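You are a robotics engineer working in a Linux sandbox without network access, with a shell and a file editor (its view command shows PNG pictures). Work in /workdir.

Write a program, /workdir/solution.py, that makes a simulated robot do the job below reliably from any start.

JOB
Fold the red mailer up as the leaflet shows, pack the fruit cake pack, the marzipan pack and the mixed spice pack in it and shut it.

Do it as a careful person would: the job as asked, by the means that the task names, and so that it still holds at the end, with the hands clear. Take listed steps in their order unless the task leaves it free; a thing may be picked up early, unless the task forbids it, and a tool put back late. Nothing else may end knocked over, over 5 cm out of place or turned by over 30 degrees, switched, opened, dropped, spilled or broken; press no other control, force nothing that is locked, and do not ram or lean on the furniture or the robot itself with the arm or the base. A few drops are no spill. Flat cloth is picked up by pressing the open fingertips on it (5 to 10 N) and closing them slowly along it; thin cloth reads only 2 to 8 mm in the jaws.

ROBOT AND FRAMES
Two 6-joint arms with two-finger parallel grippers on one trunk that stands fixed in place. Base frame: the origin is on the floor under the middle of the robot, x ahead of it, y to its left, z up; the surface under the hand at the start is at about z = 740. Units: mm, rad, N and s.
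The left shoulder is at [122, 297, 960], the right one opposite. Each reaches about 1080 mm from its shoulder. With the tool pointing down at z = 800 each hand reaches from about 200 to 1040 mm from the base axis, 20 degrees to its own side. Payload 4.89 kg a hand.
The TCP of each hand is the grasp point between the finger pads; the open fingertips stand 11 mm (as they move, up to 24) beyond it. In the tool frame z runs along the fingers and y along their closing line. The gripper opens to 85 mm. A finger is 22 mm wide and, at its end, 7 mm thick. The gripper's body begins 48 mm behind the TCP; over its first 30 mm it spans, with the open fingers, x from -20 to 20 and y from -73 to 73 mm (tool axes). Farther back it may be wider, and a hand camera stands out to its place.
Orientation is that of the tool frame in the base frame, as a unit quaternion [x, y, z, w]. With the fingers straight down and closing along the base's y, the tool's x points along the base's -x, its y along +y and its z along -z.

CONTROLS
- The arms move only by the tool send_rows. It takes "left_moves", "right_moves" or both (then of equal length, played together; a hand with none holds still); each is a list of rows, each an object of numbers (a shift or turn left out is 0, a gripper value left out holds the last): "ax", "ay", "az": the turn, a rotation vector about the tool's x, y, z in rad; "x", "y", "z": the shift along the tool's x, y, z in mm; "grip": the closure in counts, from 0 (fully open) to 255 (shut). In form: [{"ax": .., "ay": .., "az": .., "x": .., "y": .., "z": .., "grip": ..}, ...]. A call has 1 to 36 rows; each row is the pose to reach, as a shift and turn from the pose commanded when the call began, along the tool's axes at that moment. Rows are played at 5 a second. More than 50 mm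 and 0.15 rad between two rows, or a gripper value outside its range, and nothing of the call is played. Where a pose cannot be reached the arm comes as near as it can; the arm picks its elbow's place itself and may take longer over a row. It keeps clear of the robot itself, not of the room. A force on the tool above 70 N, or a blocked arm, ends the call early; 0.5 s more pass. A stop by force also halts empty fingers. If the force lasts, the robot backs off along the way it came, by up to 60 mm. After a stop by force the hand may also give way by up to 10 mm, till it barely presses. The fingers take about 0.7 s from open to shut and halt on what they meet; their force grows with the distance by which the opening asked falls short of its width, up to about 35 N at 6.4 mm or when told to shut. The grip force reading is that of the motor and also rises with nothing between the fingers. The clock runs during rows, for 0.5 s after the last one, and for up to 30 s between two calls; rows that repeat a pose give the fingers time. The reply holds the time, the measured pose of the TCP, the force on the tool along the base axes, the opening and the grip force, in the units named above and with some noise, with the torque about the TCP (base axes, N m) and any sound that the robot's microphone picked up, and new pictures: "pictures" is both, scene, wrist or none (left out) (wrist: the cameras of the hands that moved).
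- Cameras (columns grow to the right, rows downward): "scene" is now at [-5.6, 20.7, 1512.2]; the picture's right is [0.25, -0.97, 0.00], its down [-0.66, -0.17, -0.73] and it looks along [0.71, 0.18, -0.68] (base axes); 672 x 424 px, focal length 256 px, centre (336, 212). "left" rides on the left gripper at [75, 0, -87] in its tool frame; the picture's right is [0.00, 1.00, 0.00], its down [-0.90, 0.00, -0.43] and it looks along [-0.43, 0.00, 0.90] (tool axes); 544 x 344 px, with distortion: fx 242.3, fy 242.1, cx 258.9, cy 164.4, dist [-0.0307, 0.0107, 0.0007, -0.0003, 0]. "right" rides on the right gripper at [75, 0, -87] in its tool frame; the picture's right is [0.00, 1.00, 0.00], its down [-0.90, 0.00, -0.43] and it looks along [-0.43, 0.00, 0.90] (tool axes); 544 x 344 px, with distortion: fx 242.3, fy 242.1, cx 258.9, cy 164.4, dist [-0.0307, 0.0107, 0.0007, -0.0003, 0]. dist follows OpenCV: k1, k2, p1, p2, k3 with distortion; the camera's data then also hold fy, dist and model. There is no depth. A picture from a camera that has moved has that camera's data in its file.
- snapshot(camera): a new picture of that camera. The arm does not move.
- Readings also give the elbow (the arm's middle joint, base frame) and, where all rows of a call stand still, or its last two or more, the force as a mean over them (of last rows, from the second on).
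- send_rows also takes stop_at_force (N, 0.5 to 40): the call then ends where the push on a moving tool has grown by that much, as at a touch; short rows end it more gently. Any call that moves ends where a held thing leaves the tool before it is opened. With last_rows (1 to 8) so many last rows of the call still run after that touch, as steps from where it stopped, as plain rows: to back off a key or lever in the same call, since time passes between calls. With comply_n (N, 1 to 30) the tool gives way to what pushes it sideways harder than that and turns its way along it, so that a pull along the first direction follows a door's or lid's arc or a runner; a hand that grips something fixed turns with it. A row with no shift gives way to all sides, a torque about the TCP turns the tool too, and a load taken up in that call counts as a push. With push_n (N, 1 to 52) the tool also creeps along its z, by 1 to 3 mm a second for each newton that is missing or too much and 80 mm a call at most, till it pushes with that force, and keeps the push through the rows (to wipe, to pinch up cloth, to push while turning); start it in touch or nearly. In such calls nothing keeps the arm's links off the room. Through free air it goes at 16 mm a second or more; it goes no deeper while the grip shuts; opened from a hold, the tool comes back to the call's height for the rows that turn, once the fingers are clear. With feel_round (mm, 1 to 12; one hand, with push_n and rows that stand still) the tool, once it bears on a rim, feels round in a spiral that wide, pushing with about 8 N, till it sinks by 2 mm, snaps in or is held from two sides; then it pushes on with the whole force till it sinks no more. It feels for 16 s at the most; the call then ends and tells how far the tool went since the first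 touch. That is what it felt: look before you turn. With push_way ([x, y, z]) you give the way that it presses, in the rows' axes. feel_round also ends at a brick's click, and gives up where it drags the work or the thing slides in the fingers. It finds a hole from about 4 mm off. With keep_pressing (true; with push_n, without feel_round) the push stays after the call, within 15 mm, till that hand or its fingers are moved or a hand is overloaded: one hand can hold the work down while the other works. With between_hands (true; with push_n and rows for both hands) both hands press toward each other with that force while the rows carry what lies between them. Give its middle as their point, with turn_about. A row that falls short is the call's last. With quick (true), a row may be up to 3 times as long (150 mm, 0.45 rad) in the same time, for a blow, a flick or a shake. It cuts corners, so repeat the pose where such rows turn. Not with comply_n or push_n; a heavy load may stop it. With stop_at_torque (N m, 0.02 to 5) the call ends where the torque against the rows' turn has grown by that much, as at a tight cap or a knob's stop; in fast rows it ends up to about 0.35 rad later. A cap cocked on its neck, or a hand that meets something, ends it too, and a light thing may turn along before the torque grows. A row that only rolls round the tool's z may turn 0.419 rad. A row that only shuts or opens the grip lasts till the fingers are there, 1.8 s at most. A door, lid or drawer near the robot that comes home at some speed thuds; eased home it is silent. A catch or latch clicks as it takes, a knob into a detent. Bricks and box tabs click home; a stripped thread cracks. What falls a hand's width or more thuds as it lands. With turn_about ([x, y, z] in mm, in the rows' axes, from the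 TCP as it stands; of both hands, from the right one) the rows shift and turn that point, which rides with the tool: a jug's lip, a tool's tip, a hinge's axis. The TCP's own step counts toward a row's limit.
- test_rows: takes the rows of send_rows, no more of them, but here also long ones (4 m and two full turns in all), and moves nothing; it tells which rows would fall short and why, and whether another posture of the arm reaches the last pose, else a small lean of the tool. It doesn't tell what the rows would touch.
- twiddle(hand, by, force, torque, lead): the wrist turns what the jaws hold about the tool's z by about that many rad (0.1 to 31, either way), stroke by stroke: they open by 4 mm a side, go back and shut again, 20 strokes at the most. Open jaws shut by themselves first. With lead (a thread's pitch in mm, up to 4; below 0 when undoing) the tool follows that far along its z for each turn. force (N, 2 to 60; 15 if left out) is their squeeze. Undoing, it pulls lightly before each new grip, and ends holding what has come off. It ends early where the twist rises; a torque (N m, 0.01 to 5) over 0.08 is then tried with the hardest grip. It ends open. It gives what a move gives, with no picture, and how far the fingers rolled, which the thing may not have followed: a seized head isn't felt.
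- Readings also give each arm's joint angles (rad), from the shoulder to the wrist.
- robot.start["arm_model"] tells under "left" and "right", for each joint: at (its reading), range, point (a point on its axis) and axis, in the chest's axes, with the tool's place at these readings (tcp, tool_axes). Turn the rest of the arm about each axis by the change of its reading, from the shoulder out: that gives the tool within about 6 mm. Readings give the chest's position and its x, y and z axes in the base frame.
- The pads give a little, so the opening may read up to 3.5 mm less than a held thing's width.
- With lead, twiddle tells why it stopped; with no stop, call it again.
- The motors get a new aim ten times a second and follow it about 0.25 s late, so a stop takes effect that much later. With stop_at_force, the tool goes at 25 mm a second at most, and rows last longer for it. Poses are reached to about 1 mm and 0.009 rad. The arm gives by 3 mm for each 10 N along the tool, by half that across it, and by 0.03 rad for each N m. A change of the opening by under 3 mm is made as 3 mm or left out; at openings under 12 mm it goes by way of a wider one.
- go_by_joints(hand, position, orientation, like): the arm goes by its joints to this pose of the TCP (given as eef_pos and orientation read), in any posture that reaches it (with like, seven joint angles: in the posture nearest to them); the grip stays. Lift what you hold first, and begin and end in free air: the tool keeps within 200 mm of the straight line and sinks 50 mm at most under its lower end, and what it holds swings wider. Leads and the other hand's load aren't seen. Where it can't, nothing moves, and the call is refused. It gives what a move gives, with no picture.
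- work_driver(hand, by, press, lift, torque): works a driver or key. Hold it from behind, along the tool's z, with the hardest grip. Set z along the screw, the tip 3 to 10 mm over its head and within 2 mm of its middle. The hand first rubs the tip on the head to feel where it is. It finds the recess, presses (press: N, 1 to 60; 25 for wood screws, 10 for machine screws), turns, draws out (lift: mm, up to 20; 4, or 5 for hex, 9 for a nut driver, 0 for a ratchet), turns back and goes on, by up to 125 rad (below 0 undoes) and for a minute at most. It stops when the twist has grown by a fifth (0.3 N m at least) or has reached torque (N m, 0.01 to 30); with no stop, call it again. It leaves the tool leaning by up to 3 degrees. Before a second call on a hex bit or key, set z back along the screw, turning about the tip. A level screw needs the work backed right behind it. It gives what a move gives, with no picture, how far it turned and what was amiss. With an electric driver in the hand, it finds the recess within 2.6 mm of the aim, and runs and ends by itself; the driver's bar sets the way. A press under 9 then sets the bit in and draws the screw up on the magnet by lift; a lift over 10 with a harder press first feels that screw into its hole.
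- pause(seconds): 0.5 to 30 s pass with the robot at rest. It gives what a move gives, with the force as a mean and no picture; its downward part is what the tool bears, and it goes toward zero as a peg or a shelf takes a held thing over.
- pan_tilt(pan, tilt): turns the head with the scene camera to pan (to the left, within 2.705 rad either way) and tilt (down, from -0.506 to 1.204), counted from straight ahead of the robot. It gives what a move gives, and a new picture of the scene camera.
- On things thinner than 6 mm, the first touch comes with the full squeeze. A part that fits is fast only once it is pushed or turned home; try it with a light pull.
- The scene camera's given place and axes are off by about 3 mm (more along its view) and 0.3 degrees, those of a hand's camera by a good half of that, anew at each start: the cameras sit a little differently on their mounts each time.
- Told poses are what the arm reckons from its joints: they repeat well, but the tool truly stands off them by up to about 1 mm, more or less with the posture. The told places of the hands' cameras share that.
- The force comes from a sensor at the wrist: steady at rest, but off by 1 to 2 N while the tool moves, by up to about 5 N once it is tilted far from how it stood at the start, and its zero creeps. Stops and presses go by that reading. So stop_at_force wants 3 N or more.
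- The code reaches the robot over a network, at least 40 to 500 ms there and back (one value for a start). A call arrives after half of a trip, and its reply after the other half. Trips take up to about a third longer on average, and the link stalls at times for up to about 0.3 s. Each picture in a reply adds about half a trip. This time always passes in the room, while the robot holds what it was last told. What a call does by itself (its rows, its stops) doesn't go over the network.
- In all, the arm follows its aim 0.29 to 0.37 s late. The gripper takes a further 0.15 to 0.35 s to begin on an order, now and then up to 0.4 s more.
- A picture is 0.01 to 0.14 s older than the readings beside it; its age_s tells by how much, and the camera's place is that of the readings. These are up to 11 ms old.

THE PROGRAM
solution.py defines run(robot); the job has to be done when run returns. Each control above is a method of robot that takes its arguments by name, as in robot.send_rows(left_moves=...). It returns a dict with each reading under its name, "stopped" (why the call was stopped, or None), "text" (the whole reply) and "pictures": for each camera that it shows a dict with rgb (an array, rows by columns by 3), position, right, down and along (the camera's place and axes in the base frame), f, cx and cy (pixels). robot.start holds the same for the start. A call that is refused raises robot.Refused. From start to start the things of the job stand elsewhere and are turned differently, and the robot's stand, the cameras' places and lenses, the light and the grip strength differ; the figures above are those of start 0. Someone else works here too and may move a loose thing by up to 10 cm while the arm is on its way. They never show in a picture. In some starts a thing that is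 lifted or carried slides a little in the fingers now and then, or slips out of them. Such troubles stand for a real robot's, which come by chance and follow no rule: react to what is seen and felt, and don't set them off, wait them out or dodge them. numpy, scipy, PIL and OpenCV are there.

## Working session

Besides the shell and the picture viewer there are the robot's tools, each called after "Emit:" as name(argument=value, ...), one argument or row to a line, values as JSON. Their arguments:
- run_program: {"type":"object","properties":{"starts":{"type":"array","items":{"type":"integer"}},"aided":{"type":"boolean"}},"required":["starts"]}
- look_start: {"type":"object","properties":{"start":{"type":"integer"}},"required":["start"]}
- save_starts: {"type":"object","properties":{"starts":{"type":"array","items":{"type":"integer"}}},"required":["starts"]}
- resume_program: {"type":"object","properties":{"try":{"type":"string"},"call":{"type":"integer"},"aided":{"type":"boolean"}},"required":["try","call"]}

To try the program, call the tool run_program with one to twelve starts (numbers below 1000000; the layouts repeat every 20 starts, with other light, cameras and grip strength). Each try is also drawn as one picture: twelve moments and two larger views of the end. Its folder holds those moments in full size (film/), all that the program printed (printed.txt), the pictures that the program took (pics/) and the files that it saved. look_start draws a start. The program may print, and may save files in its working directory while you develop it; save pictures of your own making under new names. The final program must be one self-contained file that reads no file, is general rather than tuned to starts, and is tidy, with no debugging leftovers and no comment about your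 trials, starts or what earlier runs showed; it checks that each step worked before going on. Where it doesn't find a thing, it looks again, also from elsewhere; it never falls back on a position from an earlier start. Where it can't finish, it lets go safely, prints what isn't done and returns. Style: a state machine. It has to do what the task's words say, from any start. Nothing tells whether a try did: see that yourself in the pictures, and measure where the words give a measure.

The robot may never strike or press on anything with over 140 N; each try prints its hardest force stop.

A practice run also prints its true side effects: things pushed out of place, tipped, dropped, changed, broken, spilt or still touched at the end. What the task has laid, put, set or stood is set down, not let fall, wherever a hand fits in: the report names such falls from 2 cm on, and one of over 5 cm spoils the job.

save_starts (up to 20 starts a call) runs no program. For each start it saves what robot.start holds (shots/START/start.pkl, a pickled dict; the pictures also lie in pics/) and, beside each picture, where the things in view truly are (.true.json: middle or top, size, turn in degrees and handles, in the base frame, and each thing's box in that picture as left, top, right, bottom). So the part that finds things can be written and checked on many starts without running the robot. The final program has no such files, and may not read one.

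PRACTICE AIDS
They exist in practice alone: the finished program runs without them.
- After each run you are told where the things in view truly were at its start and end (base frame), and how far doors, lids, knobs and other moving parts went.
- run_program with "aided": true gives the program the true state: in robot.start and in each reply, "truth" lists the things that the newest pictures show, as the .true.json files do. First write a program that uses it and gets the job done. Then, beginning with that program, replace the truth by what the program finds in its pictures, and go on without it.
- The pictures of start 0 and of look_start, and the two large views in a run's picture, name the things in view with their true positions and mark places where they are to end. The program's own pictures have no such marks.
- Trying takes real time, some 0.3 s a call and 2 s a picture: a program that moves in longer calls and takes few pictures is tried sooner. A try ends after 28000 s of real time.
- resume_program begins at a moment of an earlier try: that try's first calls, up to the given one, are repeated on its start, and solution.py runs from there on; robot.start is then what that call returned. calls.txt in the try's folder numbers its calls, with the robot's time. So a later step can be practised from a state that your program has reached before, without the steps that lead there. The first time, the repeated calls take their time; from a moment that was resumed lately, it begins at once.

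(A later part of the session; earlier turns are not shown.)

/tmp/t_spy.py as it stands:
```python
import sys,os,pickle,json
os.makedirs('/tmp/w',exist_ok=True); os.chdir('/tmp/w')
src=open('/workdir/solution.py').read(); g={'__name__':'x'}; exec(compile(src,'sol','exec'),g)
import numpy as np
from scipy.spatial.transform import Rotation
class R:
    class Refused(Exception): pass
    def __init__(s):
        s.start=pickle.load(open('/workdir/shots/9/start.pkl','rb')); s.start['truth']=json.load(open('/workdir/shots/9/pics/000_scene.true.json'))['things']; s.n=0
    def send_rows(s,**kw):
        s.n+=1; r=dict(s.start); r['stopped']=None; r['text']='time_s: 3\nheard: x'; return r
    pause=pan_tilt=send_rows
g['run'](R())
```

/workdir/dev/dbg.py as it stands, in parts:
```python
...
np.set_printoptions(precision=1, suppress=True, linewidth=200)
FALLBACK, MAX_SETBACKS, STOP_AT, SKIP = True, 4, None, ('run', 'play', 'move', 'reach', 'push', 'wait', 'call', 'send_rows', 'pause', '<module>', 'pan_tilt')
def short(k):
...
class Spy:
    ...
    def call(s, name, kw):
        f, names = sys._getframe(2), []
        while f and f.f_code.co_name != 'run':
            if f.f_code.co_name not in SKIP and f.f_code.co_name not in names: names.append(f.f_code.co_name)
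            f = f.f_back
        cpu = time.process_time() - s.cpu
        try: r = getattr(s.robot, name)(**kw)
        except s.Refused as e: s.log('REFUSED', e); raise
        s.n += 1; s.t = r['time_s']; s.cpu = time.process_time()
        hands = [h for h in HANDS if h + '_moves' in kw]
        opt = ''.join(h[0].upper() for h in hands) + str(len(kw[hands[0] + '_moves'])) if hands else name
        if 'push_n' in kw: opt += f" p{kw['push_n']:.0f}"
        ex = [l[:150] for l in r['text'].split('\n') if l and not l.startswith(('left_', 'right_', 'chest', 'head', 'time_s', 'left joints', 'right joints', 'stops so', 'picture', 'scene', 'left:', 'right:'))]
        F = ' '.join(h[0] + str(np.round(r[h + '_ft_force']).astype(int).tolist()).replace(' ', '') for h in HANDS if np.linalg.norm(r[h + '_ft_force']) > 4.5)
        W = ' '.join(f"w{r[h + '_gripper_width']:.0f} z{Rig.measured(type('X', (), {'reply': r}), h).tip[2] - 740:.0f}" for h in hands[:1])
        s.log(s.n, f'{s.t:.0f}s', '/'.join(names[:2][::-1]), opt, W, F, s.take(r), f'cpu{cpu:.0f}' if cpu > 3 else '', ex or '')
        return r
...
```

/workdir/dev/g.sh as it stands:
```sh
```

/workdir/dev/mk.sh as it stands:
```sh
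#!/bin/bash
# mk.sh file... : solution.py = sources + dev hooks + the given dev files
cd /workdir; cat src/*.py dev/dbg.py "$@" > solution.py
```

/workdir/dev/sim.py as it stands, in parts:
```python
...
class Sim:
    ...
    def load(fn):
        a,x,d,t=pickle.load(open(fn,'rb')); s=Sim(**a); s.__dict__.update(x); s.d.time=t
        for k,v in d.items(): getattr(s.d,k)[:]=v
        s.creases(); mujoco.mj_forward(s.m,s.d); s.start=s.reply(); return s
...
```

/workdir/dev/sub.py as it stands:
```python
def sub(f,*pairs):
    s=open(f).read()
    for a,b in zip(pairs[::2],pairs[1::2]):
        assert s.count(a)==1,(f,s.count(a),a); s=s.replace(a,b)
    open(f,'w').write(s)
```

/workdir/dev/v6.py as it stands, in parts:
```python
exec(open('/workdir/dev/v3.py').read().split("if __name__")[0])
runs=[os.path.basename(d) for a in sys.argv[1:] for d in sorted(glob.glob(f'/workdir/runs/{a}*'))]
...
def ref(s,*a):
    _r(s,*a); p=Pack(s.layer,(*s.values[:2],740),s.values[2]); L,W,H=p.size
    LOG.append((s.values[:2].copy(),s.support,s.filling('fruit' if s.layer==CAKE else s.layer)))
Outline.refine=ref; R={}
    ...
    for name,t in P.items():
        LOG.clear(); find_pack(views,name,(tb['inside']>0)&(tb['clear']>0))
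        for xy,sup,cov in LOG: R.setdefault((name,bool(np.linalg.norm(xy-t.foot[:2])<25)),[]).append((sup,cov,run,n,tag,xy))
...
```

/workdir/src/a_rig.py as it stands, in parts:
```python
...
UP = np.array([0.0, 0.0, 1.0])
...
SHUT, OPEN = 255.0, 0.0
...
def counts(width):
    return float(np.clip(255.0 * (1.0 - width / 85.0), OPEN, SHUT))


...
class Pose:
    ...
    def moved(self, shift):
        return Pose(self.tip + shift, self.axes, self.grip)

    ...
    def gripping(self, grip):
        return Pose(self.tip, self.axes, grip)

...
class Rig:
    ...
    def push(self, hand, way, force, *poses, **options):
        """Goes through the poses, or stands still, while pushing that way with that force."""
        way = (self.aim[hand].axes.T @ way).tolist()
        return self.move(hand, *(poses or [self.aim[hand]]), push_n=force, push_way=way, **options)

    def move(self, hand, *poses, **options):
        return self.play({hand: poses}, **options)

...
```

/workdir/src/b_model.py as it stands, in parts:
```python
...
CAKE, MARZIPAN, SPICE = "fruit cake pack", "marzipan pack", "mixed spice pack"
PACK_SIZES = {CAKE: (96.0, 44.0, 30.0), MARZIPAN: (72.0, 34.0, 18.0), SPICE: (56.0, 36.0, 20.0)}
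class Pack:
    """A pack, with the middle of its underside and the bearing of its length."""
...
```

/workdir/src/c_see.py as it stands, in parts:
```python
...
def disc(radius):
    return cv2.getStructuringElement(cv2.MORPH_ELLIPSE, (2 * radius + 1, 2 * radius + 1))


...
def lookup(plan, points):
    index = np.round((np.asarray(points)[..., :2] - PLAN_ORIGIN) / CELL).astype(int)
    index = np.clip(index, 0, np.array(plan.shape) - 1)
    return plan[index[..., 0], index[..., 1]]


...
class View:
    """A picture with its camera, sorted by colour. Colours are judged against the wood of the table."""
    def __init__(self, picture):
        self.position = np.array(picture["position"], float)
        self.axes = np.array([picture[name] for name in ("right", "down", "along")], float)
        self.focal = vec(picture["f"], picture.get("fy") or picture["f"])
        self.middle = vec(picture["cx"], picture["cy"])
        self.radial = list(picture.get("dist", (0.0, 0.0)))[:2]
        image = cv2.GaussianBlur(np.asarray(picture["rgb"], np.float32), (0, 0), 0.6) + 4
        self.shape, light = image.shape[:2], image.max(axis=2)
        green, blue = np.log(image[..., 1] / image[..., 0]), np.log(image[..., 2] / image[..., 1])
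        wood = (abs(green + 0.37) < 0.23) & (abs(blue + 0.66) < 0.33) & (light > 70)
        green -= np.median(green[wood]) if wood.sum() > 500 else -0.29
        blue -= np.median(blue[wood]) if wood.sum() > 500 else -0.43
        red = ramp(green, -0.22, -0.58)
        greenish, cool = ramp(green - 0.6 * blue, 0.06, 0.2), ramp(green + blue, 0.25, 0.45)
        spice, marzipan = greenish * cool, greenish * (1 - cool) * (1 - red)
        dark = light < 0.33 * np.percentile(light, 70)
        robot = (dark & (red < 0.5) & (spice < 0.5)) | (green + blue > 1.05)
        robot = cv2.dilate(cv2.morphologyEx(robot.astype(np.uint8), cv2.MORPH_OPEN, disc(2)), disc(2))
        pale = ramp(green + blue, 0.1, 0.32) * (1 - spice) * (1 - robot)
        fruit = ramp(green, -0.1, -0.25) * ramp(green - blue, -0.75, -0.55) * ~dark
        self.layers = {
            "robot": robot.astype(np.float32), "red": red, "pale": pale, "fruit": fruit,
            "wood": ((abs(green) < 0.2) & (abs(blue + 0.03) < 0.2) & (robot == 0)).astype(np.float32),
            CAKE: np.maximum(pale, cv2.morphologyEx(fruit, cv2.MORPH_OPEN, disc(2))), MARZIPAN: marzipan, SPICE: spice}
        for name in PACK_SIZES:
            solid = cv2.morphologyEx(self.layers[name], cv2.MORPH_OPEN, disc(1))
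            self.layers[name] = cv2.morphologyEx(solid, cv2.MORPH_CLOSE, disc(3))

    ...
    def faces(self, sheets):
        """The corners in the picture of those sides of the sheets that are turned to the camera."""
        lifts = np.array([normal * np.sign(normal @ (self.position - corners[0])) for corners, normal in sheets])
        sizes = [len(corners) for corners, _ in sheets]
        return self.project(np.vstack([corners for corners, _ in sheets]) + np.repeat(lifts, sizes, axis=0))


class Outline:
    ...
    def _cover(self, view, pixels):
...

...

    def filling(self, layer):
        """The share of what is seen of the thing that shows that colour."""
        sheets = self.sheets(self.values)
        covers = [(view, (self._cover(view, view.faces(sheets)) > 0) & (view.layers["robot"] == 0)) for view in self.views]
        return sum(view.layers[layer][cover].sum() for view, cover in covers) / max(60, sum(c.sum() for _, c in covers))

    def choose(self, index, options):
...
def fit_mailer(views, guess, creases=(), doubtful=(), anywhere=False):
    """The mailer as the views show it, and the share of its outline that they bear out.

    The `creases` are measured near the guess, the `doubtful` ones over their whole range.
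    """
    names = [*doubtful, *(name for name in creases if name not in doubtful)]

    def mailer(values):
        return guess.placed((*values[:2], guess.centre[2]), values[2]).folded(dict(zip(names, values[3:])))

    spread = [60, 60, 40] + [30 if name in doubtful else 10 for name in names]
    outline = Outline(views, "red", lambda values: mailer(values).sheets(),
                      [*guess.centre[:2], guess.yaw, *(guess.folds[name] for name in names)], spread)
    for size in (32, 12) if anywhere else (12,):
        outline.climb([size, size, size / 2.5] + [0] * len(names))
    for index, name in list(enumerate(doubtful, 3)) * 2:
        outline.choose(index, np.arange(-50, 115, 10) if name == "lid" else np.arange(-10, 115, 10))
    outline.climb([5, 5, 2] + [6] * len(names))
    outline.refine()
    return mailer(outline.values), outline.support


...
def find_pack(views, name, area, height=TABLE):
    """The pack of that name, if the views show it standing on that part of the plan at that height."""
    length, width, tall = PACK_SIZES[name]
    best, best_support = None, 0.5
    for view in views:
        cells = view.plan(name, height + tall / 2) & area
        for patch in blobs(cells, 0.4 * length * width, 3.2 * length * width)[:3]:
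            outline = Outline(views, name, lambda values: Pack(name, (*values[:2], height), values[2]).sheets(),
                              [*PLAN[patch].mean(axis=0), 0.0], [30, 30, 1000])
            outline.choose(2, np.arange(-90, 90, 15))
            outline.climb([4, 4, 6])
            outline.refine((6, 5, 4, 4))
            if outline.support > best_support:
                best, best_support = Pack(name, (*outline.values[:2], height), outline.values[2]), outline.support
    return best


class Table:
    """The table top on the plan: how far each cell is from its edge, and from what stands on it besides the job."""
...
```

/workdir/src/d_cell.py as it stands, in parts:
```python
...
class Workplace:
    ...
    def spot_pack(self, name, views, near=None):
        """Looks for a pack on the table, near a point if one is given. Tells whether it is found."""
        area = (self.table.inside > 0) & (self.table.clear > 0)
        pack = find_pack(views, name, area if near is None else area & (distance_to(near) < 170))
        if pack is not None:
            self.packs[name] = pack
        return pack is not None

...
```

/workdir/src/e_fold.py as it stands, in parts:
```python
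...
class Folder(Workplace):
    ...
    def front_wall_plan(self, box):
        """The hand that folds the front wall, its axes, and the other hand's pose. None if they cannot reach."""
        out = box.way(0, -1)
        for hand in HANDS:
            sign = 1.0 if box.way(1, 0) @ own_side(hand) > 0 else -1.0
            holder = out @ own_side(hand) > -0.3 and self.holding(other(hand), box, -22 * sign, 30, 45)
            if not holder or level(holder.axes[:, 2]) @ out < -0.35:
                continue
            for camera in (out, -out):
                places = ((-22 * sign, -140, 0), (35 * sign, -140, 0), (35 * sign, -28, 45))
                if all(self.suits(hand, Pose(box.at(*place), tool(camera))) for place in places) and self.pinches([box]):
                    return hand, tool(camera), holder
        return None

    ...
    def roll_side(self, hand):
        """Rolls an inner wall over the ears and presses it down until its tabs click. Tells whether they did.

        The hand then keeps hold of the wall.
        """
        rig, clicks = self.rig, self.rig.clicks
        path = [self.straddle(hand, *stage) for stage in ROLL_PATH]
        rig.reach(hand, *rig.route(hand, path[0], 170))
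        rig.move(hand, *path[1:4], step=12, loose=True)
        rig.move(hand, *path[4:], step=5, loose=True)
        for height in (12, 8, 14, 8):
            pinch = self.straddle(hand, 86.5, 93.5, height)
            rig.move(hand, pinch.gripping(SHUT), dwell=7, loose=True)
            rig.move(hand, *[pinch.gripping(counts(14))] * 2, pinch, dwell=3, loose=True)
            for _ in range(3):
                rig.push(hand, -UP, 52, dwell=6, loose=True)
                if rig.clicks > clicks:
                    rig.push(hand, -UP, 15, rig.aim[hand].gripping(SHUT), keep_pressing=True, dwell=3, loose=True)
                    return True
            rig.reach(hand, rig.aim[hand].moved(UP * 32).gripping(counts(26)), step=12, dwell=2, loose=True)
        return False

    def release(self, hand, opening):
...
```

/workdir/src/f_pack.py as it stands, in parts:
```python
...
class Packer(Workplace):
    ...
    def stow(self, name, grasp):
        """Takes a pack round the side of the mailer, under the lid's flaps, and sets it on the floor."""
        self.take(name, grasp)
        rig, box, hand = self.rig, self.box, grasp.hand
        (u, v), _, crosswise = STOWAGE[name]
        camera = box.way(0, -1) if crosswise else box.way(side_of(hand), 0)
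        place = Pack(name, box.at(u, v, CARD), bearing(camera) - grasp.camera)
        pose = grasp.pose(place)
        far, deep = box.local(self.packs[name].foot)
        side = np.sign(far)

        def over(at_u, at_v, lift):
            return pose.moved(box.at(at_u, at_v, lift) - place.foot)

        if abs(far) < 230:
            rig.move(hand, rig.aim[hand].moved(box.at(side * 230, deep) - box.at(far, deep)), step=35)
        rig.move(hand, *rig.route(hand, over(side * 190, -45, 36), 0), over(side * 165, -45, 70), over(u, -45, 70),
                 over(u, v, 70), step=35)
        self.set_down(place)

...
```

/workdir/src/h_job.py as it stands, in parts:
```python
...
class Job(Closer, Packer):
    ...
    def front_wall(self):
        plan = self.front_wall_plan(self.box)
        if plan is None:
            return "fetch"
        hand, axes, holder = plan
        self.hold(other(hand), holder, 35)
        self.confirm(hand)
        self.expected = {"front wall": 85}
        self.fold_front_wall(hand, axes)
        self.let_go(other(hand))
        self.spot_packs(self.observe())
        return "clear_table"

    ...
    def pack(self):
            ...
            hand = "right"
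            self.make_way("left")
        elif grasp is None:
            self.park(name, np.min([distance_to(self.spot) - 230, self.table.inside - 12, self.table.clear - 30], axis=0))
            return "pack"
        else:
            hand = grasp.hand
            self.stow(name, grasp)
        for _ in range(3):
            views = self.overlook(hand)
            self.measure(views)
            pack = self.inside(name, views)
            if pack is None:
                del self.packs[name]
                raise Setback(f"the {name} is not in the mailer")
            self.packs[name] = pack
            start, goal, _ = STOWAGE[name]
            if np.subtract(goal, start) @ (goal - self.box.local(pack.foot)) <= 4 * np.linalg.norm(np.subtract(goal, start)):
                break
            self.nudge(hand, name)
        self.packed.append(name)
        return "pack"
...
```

```bash
cd /workdir; python3 - <<'EOF'
import sys; sys.path.insert(0,'/workdir/dev')
from sub import sub
sub('/workdir/src/c_see.py','''"red": red, "pale": pale, "fruit": fruit,''','''"red": red, "pale": pale,''',
'''    def filling(self, layer):
        """The share of what is seen of the thing that shows that colour."""
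        sheets = self.sheets(self.values)
        covers = [(view, (self._cover(view, view.faces(sheets)) > 0) & (view.layers["robot"] == 0)) for view in self.views]
        return sum(view.layers[layer][cover].sum() for view, cover in covers) / max(60, sum(c.sum() for _, c in covers))
''','''    def contrast(self):
        """How much more of the thing's colour there is inside the outline than round it, from 0 to 1."""
        sheets, shown, seen = self.sheets(self.values), np.zeros(2), np.zeros(2)
        for view in self.views:
            cover = self._cover(view, view.faces(sheets))
            for index, part in enumerate((cover, cv2.dilate(cover, disc(9)) - cv2.dilate(cover, disc(2)))):
                colours = view.layers[self.layer][(part > 0) & (view.layers["robot"] == 0)]
                shown[index], seen[index] = shown[index] + colours.sum(), seen[index] + len(colours)
        return -np.diff(shown / np.maximum(seen, 60))[0]
''')
s=open('/workdir/dev/v6.py').read()
s=s.replace("s.filling('fruit' if s.layer==CAKE else s.layer)","s.contrast()").replace("(tb['inside']>0)&(tb['clear']>0)","(tb['inside']>10)&(tb['clear']>40)")
open('/workdir/dev/v6.py','w').write(s)
EOF
python3 dev/v6.py 049; python3 - <<'EOF'
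exec(open('/workdir/dev/rr.py').read())
for k in range(20):
    st=pickle.load(open(f'/workdir/shots/{k}/start.pkl','rb')); tb=Table([View(p) for p in st['pictures'].values()]); T={}
    for c in('scene','left','right'):
        for t in json.load(open(f'/workdir/shots/{k}/pics/000_{c}.true.json'))['things']: T[t['name']]=t
    print(k,[(int(lookup(tb.inside,T[n]['centre'])),int(lookup(tb.clear,T[n]['centre']))) for n in PACK_SIZES if n in T],end='; ')
EOF
```

```text
('fruit cake pack', False) 361 support pct [0.0, 0.08, 0.14, 0.19, 0.39, 0.93] cover [-0.03, 0.1, 0.15, 0.26, 0.37, 0.96]
     0.62 0.96 049_start5 227 take/look [ 978.4 1016.5]
     0.7 0.73 049_start9 231 take/look [1066.3  921.1]
     0.55 0.49 049_start14 278 overlook/look [1129.4  309. ]
     0.51 0.44 049_start7 145 observe/look [905.6 529.4]
     0.57 0.32 049_start0 317 search/look [ 475.7 -314. ]
     0.52 0.31 049_start12 100 observe/look [1229.9  702.3]
('fruit cake pack', True) 101 support pct [0.51, 0.75, 0.83, 0.9, 0.99, 1.0] cover [0.47, 0.6, 0.7, 0.8, 0.91, 0.98]
('marzipan pack', False) 11 support pct [0.09, 0.11, 0.16, 0.21, 0.39, 0.39] cover [0.05, 0.07, 0.12, 0.16, 0.22, 0.23]
     0.15 0.04 049_start14 38 observe/look [1047.3  260.2]
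     0.21 0.2 049_start14 38 observe/look [1015.2  268.6]
     0.17 0.16 049_start14 38 observe/look [960.1 485.6]
     0.39 0.12 049_start14 139 observe/look [1014.5  580.9]
     0.39 0.23 049_start14 231 observe/look [1093.8  546.4]
     0.31 0.16 049_start14 231 observe/look [1041.5  594.3]
('marzipan pack', True) 148 support pct [0.69, 0.84, 0.94, 0.97, 1.0, 1.0] cover [0.61, 0.8, 0.84, 0.89, 0.97, 0.99]
('mixed spice pack', False) 21 support pct [0.0, 0.0, 0.0, 0.09, 0.88, 1.0] cover [-0.01, -0.0, 0.0, 0.0, 0.1, 0.56]
     0.87 0.56 049_start12 41 observe/look [607.8 -82.3]
     0.91 0.3 049_start12 41 observe/look [744.7  85.4]
     0.32 0.1 049_start12 41 observe/look [942.2 -90.6]
     0.0 -0.01 049_start14 278 overlook/look [1517.6  358. ]
     0.37 -0.0 049_start14 278 overlook/look [1256.   244.6]
     0.0 -0.0 049_start14 278 overlook/look [1074.2  174.2]
('mixed spice pack', True) 150 support pct [0.44, 0.56, 0.63, 0.7, 0.91, 1.0] cover [0.25, 0.55, 0.6, 0.7, 0.83, 0.93]
0 [(143, 403), (167, 312), (322, 115)]; 1 [(174, 346), (85, 426), (280, 223)]; 2 [(115, 441), (285, 131), (85, 387)]; 3 [(190, 322), (135, 422), (195, 328)]; 4 [(155, 299), (175, 337), (180, 384)]; 5 [(95, 409), (195, 313), (155, 380)]; 6 [(145, 392), (110, 399), (272, 55)]; 7 [(101, 367), (73, 429), (276, 243)]; 8 [(129, 326), (231, 271), (332, 150)]; 9 [(210, 308), (50, 461), (155, 368)]; 10 [(115, 392), (225, 314), (85, 456)]; 11 [(143, 322), (269, 287), (167, 448)]; 12 [(245, 254), (120, 400), (240, 315)]; 13 [(192, 302), (171, 350), (315, 197)]; 14 [(80, 422), (132, 364), (255, 238)]; 15 [(175, 316), (118, 382), (194, 325)]; 16 [(180, 361), (160, 399), (245, 271)]; 17 [(155, 381), (305, 202), (175, 350)]; 18 [(220, 278), (238, 265), (318, 171)]; 19 [(195, 289), (345, 167), (90, 420)]; 
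```

```bash
cd /workdir; python3 - <<'EOF'
import sys; sys.path.insert(0,'/workdir/dev')
from sub import sub
sub('/workdir/src/c_see.py','best, best_support = None, 0.5','best, best_score = None, 0.0',
'''            if outline.support > best_support:
                best, best_support = Pack(name, (*outline.values[:2], height), outline.values[2]), outline.support
''','''            score = min(outline.support - 0.4, outline.contrast() - 0.35)
            if score > best_score:
                best, best_score = Pack(name, (*outline.values[:2], height), outline.values[2]), score
''','np.arange(-50, 115, 10) if name == "lid" else np.arange(-10, 115, 10)','np.arange(-50, 95, 10) if name == "lid" else np.arange(-10, 115, 10)')
sub('/workdir/src/d_cell.py','(self.table.inside > 0) & (self.table.clear > 0)','(self.table.inside > 0) & (self.table.clear > 25)')
sub('/workdir/src/e_fold.py','@ out < -0.35','@ out < -0.26',
'''        for height in (12, 8, 14, 8):''','''        for height in (12, 8, 14, 8, 11):''',
'''            for _ in range(3):
                rig.push(hand, -UP, 52, dwell=6, loose=True)
                if rig.clicks > clicks:
                    rig.push(hand, -UP, 15, rig.aim[hand].gripping(SHUT), keep_pressing=True, dwell=3, loose=True)
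                    return True
''','''            rig.push(hand, -UP, 52, dwell=6, loose=True)
            if rig.clicks == clicks:
                rig.move(hand, rig.aim[hand].moved(-UP * 3), step=1.5, dwell=6, loose=True)
            if rig.clicks > clicks:
                rig.push(hand, -UP, 15, rig.aim[hand].gripping(SHUT), keep_pressing=True, dwell=3, loose=True)
                return True
''','rig.aim[hand].moved(UP * 32).gripping(counts(26))','rig.aim[hand].moved(UP * 35).gripping(counts(26))')
sub('/workdir/src/f_pack.py','over(side * 165, -45, 70), over(u, -45, 70),\n                 over(u, v, 70)','over(side * 165, -45, 77), over(u, -45, 77),\n                 over(u, v, 77)')
sub('/workdir/src/h_job.py','''self.expected = {"front wall": 85}''','''self.expected = {"front wall": 85, "left front ear": -16, "right front ear": -16}''')
sub('/workdir/dev/dbg.py','FALLBACK, MAX_SETBACKS, STOP_AT, SKIP = True, 4','FALLBACK, MAX_SETBACKS, STOP_AT, SKIP = False, 6',
'''        if 'push_n' in kw:''','''        if kw.get('pictures') or name == 'pan_tilt': opt += ' pics'
        if 'push_n' in kw:''','''f"w{r[h + '_gripper_width']:.0f} z''','''f"w{r[h + '_gripper_width']:.0f}{'/%.1f' % r[h + '_finger_force'] if r[h + '_finger_force'] > 1 else ''} z''',
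'''ex = [l[:150] for l in''','''ex = [re.sub(r'stopped in |; the commanded.*|the ', '', l)[:110] for l in''')
EOF
python3 dev/v4.py 049 | head -10; dev/g.sh
```

```text
('observe/look', 'fruit cake pack') 8 miss 0 ('mean', array([4.3, 1.4]), 'max', array([9.8, 4.5]))
('observe/look', 'marzipan pack') 8 miss 0 ('mean', array([2.7, 0.8]), 'max', array([6. , 1.7]))
('observe/look', 'mixed spice pack') 8 miss 0 ('mean', array([2.7, 4.2]), 'max', array([ 6.2, 15.8]))
('overlook/look', 'fruit cake pack') 5 miss 0 ('mean', array([2.2, 0.4]), 'max', array([3.8, 0.7]))
('overlook/look', 'marzipan pack') 16 miss 0 ('mean', array([2.4, 0.4]), 'max', array([3.9, 0.9]))
('overlook/look', 'mixed spice pack') 36 miss 0 ('mean', array([2.2, 0.6]), 'max', array([4.6, 1.5]))
('search/look', 'fruit cake pack') 9 miss 0 ('mean', array([10. ,  4.1]), 'max', array([19.9, 14.4]))
('take/look', 'fruit cake pack') 11 miss 0 ('mean', array([2.4, 0.3]), 'max', array([4.1, 1. ]))
('take/look', 'marzipan pack') 26 miss 4 ('mean', array([1.8, 0.5]), 'max', array([5.7, 1.7]))
('take/look', 'mixed spice pack') 18 miss 0 ('mean', array([1.9, 0.4]), 'max', array([5.5, 1. ]))bash: dev/g.sh: Permission denied
```

```bash
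cd /workdir; sed -i 's/moved(-UP \* 3), step=1.5, dwell=6/moved(-UP * 6), step=2, dwell=6/; s/moved(UP \* 35).gripping(counts(26))/moved(UP * 40).gripping(counts(26))/' src/e_fold.py; bash dev/g.sh
```

```text
0 W [645. 180.] frui:l0/32>[ 615. -210.] marz:l0/0>[ 440. -130.] mixe:l0/0>[355. -35.] drag70 drag52 turn170 turn15 turn116 R R R | 900s 312 calls 35 looks cpu 8
     ['arms 3 lid_flaps/swing_wing/fork', ]
1 W [695. 130.] marz:l180/0>[650. 565.] mixe:l0/20>[645. 705.] drag70 drag70 drag32 turn-124 turn-41 turn116 L L L | 884s 306 calls 34 looks cpu 9
     ['arms 3 lid_flaps/swing_wing/fork']
2 W [685. 140.] marz:r270/20>[ 875. -190.] mixe:r0/0>[ 690. -230.] drag70 drag32 turn-139 turn116 R R L | 827s 290 calls 32 looks cpu 5
     ['arms 3 lid_flaps/swing_wing/fork']
3 W [680. 145.] marz:r0/0>[ 790. -200.] mixe:l180/0>[800. 565.] drag52 turn-125 turn116 L R L | 815s 286 calls 31 looks cpu 5
     ['arms 4 lid_flaps/swing_wing/fork']
4 W [730. 125.] marz:r0/0>[ 870. -165.] mixe:l180/0>[685. 515.] drag70 drag70 turn59 turn116 L R L | 844s 295 calls 32 looks cpu 8
     ['arms 3 lid_flaps/swing_wing/fork']
5 W [725. 125.] marz:l0/0>[685. 525.] mixe:l0/0>[895. 565.] turn-76 turn116 L L L | 788s 276 calls 30 looks cpu 4
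     ['arms 3 lid_flaps/swing_wing/fork']
6 W [695. 130.] marz:l180/0>[870. 600.] mixe:l0/32>[815. 715.] drag70 turn-137 turn116 L L L | 812s 283 calls 31 looks cpu 5
     ['arms 3 lid_flaps/swing_wing/fork']
7 W [650. 170.] marz:l180/0>[375.  20.] mixe:r180/0>[ 690. -190.] turn-39 turn116 R L L | 783s 278 calls 30 looks cpu 4
     ['arms 3 lid_flaps/swing_wing/fork',  'right leaf 42 ears/fold_ear']
8 W [640. 185.] frui:l180/0>[ 615. -205.] marz:l0/0>[ 490. -165.] mixe:l180/0>[390. -85.] drag70 drag70 drag32 turn135 turn116 R R R | 910s 314 calls 35 looks cpu 6
     ['arms 3 lid_flaps/swing_wing/fork']
9 W [690. 135.] marz:l0/0>[640. 530.] mixe:l0/0>[900. 530.] turn-15 turn116 L L L | 794s 279 calls 30 looks cpu 4
     ['arms 3 lid_flaps/swing_wing/fork']
10 W [690. 135.] marz:l180/0>[870. 660.] mixe:l180/0>[810. 770.] turn-98 turn116 L L L | 795s 278 calls 30 looks cpu 4
     ['arms 3 lid_flaps/swing_wing/fork']
11 W [655. 165.] frui:l0/0>[895. 530.] marz:l180/0>[ 600. -215.] mixe:r180/0>[ 470. -185.] drag70 drag70 drag70 drag70 turn86 turn116 R R L | 931s 321 calls 36 looks cpu 9
     ['arms 3 lid_flaps/swing_wing/fork', 'right wall 39 lid_flaps/squeeze_wing']
12 W [690. 135.] frui:l0/0>[855. 695.] marz:r180/0>[ 775. -190.] mixe:r180/0>[ 890. -240.] turn261 turn0 turn116 R R L | 857s 300 calls 33 looks cpu 4
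     ['arms 3 lid_flaps/swing_wing/fork']
13 W [620. 200.] frui:l180/42>[895. 560.] marz:l180/0>[350.  40.] mixe:l180/0>[ 695. -140.] turn-36 turn116 R L L | 828s 293 calls 32 looks cpu 4
     ['arms 3 lid_flaps/swing_wing/fork', ]
14 W [655. 170.] frui:l0/0>[375.   0.] marz:l0/0>[ 425. -115.] mixe:l0/0>[ 620. -200.] turn-44 turn116 R R L | 825s 293 calls 32 looks cpu 4
     ['arms 4 lid_flaps/swing_wing/fork', ]
15 W [660. 165.] frui:l180/42>[375.  -5.] marz:l0/0>[ 435. -125.] mixe:r0/0>[ 570. -190.] turn-90 turn116 R R R | 817s 290 calls 32 looks cpu 4
     ['arms 3 lid_flaps/swing_wing/fork', ]
16 W [685. 140.] marz:r180/0>[ 790. -210.] mixe:l180/0>[865. 590.] drag70 drag52 turn-119 turn116 L R L | 835s 292 calls 32 looks cpu 7
     ['arms 3 lid_flaps/swing_wing/fork']
17 W [685. 140.] marz:r180/20>[ 855. -125.] mixe:l0/0>[905. 495.] turn14 turn116 L R L | 798s 280 calls 30 looks cpu 4
     ['arms 3 lid_flaps/swing_wing/fork']
18 W [655. 170.] frui:l180/20>[375.   0.] marz:l180/0>[ 555. -190.] mixe:l0/0>[ 440. -115.] turn-52 turn116 R R L | 833s 291 calls 32 looks cpu 4
     ['arms 3 lid_flaps/swing_wing/fork', ]
19 W [685. 140.] marz:l180/20>[825. 495.] mixe:r0/0>[ 655. -230.] turn-124 turn116 R L L | 782s 276 calls 30 looks cpu 4
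     ['arms 3 lid_flaps/swing_wing/fork']
```

```bash
cd /workdir; dev/mk.sh; python3 /tmp/t_spy.py | tail -2
```

```text
abort Setback('the marzipan pack is not in the fingers')
calls 55 time 0.0
```

Emit:
run_program(
  starts=[1,2,4,6,8,10,11,13,15,17,18,19],
  aided=true,
)

```text
start 1: the program ran to its end; ended at 1052 s after 331 calls; force stops 0; side effects: none; picture: runs/050_start1/film.png
truly, at the start (base frame, mm): red mailer middle [826.0, 331.0, 741.0], turned -30.0 degrees; fruit cake pack middle [763.0, 662.0, 755.0], turned 138.0 degrees; red mailer inside top [828.0, 335.0, 743.0], turned -30.0 degrees; marzipan pack middle [669.0, 51.0, 749.0], turned -53.0 degrees; mixed spice pack middle [891.0, 15.0, 750.0], turned 153.0 degrees; red mailer left inner wall middle [664.0, 425.0, 741.0], turned to 0.0 degrees (shut 90.0, open 0.0); red mailer left wall top middle [692.0, 409.0, 741.0], turned to 0.0 degrees (shut 90.0, open 0.0); red mailer left outer wall middle [720.0, 393.0, 741.0], turned to -0.0 degrees (shut 90.0, open 0.0); red mailer left front ear middle [682.0, 315.0, 741.0], turned to -0.0 degrees (shut 90.0, open 0.0); red mailer left back ear middle [769.0, 465.0, 741.0], turned to 0.0 degrees (shut 90.0, open 0.0); red mailer left lid wing middle [825.0, 535.0, 741.0], turned to 0.0 degrees (shut 90.0, open 0.0); red mailer front wall middle [781.0, 255.0, 741.0], turned to 0.0 degrees (shut 90.0, open 0.0); red mailer back wall middle [870.0, 407.0, 741.0], turned to -0.0 degrees (shut 90.0, open 0.0)
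truly, at the end (base frame, mm): red mailer left wall top middle [684.0, 219.0, 799.0], turned to 92.6 degrees (shut 90.0, open 0.0); red mailer right wall top middle [719.0, 42.0, 799.0], turned to 92.6 degrees (shut 90.0, open 0.0); red mailer left outer wall middle [683.0, 222.0, 771.0], turned to 89.5 degrees (shut 90.0, open 0.0); red mailer left lid wing middle [686.0, 211.0, 776.0], turned to 89.0 degrees (shut 90.0, open 0.0); red mailer right outer wall middle [720.0, 39.0, 771.0], turned to 89.5 degrees (shut 90.0, open 0.0); red mailer right lid wing middle [718.0, 50.0, 776.0], turned to 89.9 degrees (shut 90.0, open 0.0); red mailer left inner wall middle [685.0, 215.0, 771.0], turned to 86.7 degrees (shut 90.0, open 0.0); red mailer right inner wall middle [718.0, 46.0, 771.0], turned to 86.7 degrees (shut 90.0, open 0.0); red mailer lid middle [702.0, 131.0, 797.0], turned to 91.5 degrees (shut 90.0, open 0.0); red mailer back wall middle [759.0, 142.0, 771.0], turned to 90.8 degrees (shut 90.0, open 0.0); red mailer front wall middle [643.0, 119.0, 770.0], turned to 89.4 degrees (shut 90.0, open 0.0)
truly, parts that move: red mailer left inner wall turns from 90 (shut) to 0 (open) degrees: 0 at the start, 0 to 131.5 on the way, 86.7 at the end; red mailer left wall top turns from 90 (shut) to 0 (open) degrees: 0 at the start, -0.1 to 94.4 on the way, 92.6 at the end; red mailer left outer wall turns from 90 (shut) to 0 (open) degrees: -0 at the start, -0.1 to 96.6 on the way, 89.5 at the end; red mailer left front ear turns from 90 (shut) to 0 (open) degrees: -0 at the start, -35.1 to 159.8 on the way, 89.5 at the end; red mailer left back ear turns from 90 (shut) to 0 (open) degrees: 0 at the start, -14.8 to 162.7 on the way, 89.5 at the end; red mailer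 left lid wing turns from 90 (shut) to 0 (open) degrees: 0 at the start, -0.2 to 153.2 on the way, 89 at the end; red mailer front wall turns from 90 (shut) to 0 (open) degrees: 0 at the start, 0 to 148.7 on the way, 89.4 at the end; red mailer back wall turns from 90 (shut) to 0 (open) degrees: -0 at the start, -0 to 141.9 on the way, 90.8 at the end
Setback in folding the back wall: stopped in row 10 (left hand): the held thing left the tool; the commanded pose is now the measured one
The mailer is folded, packed and shut.
calls 331 time 1051.1

start 2: the program ran to its end; ended at 1021 s after 309 calls; force stops 0; side effects: none; picture: runs/050_start2/film.png
truly, at the start (base frame, mm): red mailer middle [762.0, 316.0, 741.0], turned -56.0 degrees; fruit cake pack middle [695.0, 690.0, 755.0], turned 133.0 degrees; red mailer inside top [765.0, 319.0, 743.0], turned -56.0 degrees; marzipan pack middle [930.0, -14.0, 749.0], turned -88.0 degrees; mixed spice pack middle [661.0, -1.0, 750.0], turned -169.0 degrees; red mailer left front ear middle [625.0, 364.0, 741.0], turned to -0.0 degrees (shut 90.0, open 0.0); red mailer left inner wall middle [657.0, 471.0, 741.0], turned to 0.0 degrees (shut 90.0, open 0.0); red mailer left wall top middle [675.0, 445.0, 741.0], turned to 0.0 degrees (shut 90.0, open 0.0); red mailer left outer wall middle [693.0, 418.0, 741.0], turned to -0.0 degrees (shut 90.0, open 0.0); red mailer right front ear middle [755.0, 172.0, 741.0], turned to -0.0 degrees (shut 90.0, open 0.0); red mailer front wall middle [689.0, 267.0, 741.0], turned to 0.0 degrees (shut 90.0, open 0.0); red mailer left back ear middle [769.0, 461.0, 741.0], turned to 0.0 degrees (shut 90.0, open 0.0); red mailer right inner wall middle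 [867.0, 162.0, 741.0], turned to 0.0 degrees (shut 90.0, open 0.0); red mailer right wall top middle [849.0, 188.0, 741.0], turned to 0.0 degrees (shut 90.0, open 0.0); red mailer right outer wall middle [831.0, 215.0, 741.0], turned to -0.0 degrees (shut 90.0, open 0.0)
truly, at the end (base frame, mm): red mailer left wall top middle [675.0, 232.0, 799.0], turned to 90.5 degrees (shut 90.0, open 0.0); red mailer right wall top middle [709.0, 55.0, 799.0], turned to 92.6 degrees (shut 90.0, open 0.0); red mailer left outer wall middle [674.0, 236.0, 771.0], turned to 89.5 degrees (shut 90.0, open 0.0); red mailer left lid wing middle [677.0, 225.0, 776.0], turned to 88.9 degrees (shut 90.0, open 0.0); red mailer right outer wall middle [709.0, 52.0, 771.0], turned to 89.5 degrees (shut 90.0, open 0.0); red mailer right lid wing middle [708.0, 63.0, 776.0], turned to 89.1 degrees (shut 90.0, open 0.0); red mailer left inner wall middle [676.0, 229.0, 771.0], turned to 88.8 degrees (shut 90.0, open 0.0); red mailer right inner wall middle [708.0, 59.0, 771.0], turned to 86.7 degrees (shut 90.0, open 0.0); red mailer lid middle [693.0, 144.0, 797.0], turned to 91.5 degrees (shut 90.0, open 0.0); red mailer back wall middle [749.0, 155.0, 771.0], turned to 90.8 degrees (shut 90.0, open 0.0); red mailer front wall middle [634.0, 133.0, 770.0], turned to 89.4 degrees (shut 90.0, open 0.0)
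truly, parts that move: red mailer left front ear turns from 90 (shut) to 0 (open) degrees: -0 at the start, -31.2 to 163.3 on the way, 89.5 at the end; red mailer left inner wall turns from 90 (shut) to 0 (open) degrees: 0 at the start, 0 to 129.2 on the way, 88.8 at the end; red mailer left wall top turns from 90 (shut) to 0 (open) degrees: 0 at the start, -0.4 to 92.3 on the way, 90.5 at the end; red mailer left outer wall turns from 90 (shut) to 0 (open) degrees: -0 at the start, -0.1 to 96.8 on the way, 89.5 at the end; red mailer right front ear turns from 90 (shut) to 0 (open) degrees: -0 at the start, -31.2 to 158 on the way, 89.5 at the end; red mailer front wall turns from 90 (shut) to 0 (open) degrees: 0 at the start, 0 to 147.8 on the way, 89.4 at the end; red mailer left back ear turns from 90 (shut) to 0 (open) degrees: 0 at the start, -13 to 159.6 on the way, 89.5 at the end; red mailer right inner wall turns from 90 (shut) to 0 (open) degrees: 0 at the start, 0 to 130.6 on the way, 86.7 at the end
The mailer is folded, packed and shut.
calls 309 time 1020.2

start 4: the program ran to its end; ended at 1025 s after 364 calls; force stops 0; side effects: gift marzipan is still touched; gift spice is still touched; gift box lid is still touched; picture: runs/050_start4/film.png
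truly, at the start (base frame, mm): red mailer middle [912.0, 280.0, 741.0], turned 106.0 degrees; fruit cake pack middle [794.0, 687.0, 755.0], turned -163.0 degrees; red mailer inside top [909.0, 279.0, 743.0], turned 106.0 degrees; marzipan pack middle [899.0, -90.0, 749.0], turned -139.0 degrees; mixed spice pack middle [812.0, -54.0, 750.0], turned 17.0 degrees; red mailer right lid wing middle [715.0, 332.0, 741.0], turned to 0.0 degrees (shut 90.0, open 0.0); red mailer right back ear middle [798.0, 368.0, 741.0], turned to 0.0 degrees (shut 90.0, open 0.0); red mailer tuck flap middle [665.0, 211.0, 741.0], turned to -0.0 degrees (shut 90.0, open 0.0); red mailer lid middle [744.0, 233.0, 741.0], turned to -0.0 degrees (shut 90.0, open 0.0); red mailer right inner wall middle [862.0, 460.0, 741.0], turned to 0.0 degrees (shut 90.0, open 0.0); red mailer right wall top middle [871.0, 429.0, 741.0], turned to 0.0 degrees (shut 90.0, open 0.0); red mailer back wall middle [828.0, 256.0, 741.0], turned to -0.0 degrees (shut 90.0, open 0.0); red mailer right outer wall middle [879.0, 398.0, 741.0], turned to -0.0 degrees (shut 90.0, open 0.0); red mailer left lid wing middle [771.0, 133.0, 741.0], turned to 0.0 degrees (shut 90.0, open 0.0); red mailer right front ear middle [965.0, 415.0, 741.0], turned to -0.0 degrees (shut 90.0, open 0.0); red mailer left back ear middle [860.0, 145.0, 741.0], turned to 0.0 degrees (shut 90.0, open 0.0)
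truly, at the end (base frame, mm): red mailer middle [903.0, -130.0, 741.0], turned -143.0 degrees; fruit cake pack middle [794.0, 687.0, 755.0], turned -163.0 degrees; red mailer inside top [906.0, -133.0, 743.0], turned -143.0 degrees; marzipan pack middle [879.0, -171.0, 782.0], turned -162.0 degrees; mixed spice pack middle [870.0, -126.0, 753.0], turned -52.0 degrees; red mailer right inner wall middle [834.0, -182.0, 771.0], turned to 87.1 degrees (shut 90.0, open 0.0); red mailer right wall top middle [831.0, -184.0, 799.0], turned to 92.2 degrees (shut 90.0, open 0.0); red mailer right back ear middle [851.0, -211.0, 770.0], turned to 89.5 degrees (shut 90.0, open 0.0); red mailer right outer wall middle [829.0, -186.0, 771.0], turned to 89.5 degrees (shut 90.0, open 0.0); red mailer back wall middle [939.0, -177.0, 771.0], turned to 89.1 degrees (shut 90.0, open 0.0); red mailer front wall middle [868.0, -83.0, 770.0], turned to 90.3 degrees (shut 90.0, open 0.0); red mailer right lid wing middle [876.0, -240.0, 861.0], turned to 72.4 degrees (shut 90.0, open 0.0); red mailer lid middle [957.0, -200.0, 849.0], turned to -28.9 degrees (shut 90.0, open 0.0); red mailer left inner wall middle [972.0, -78.0, 771.0], turned to 87.8 degrees (shut 90.0, open 0.0); red mailer left wall top middle [975.0, -75.0, 799.0], turned to 91.5 degrees (shut 90.0, open 0.0); red mailer left outer wall middle [978.0, -73.0, 771.0], turned to 89.5 degrees (shut 90.0, open 0.0)
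truly, parts that move: red mailer right lid wing turns from 90 (shut) to 0 (open) degrees: 0 at the start, 0 to 155.3 on the way, 72.4 at the end; red mailer right back ear turns from 90 (shut) to 0 (open) degrees: 0 at the start, -18.3 to 163 on the way, 89.5 at the end; red mailer tuck flap turns from 90 (shut) to 0 (open) degrees: -0 at the start, -0 to 113.9 on the way, 63.8 at the end; red mailer lid turns from 90 (shut) to 0 (open) degrees: -0 at the start, -54.6 to 1.8 on the way, -28.9 at the end; red mailer right inner wall turns from 90 (shut) to 0 (open) degrees: 0 at the start, 0 to 131.1 on the way, 87.1 at the end; red mailer right wall top turns from 90 (shut) to 0 (open) degrees: 0 at the start, 0 to 94.4 on the way, 92.2 at the end; red mailer back wall turns from 90 (shut) to 0 (open) degrees: -0 at the start, -0 to 143 on the way, 89.1 at the end; red mailer right outer wall turns from 90 (shut) to 0 (open) degrees: -0 at the start, -0.2 to 97.4 on the way, 89.5 at the end
Setback in packing: stopped in row 1 (right hand): the held thing left the tool; the commanded pose is now the measured one
Setback in packing: stopped in row 3 (right hand): the held thing left the tool; the commanded pose is now the measured one
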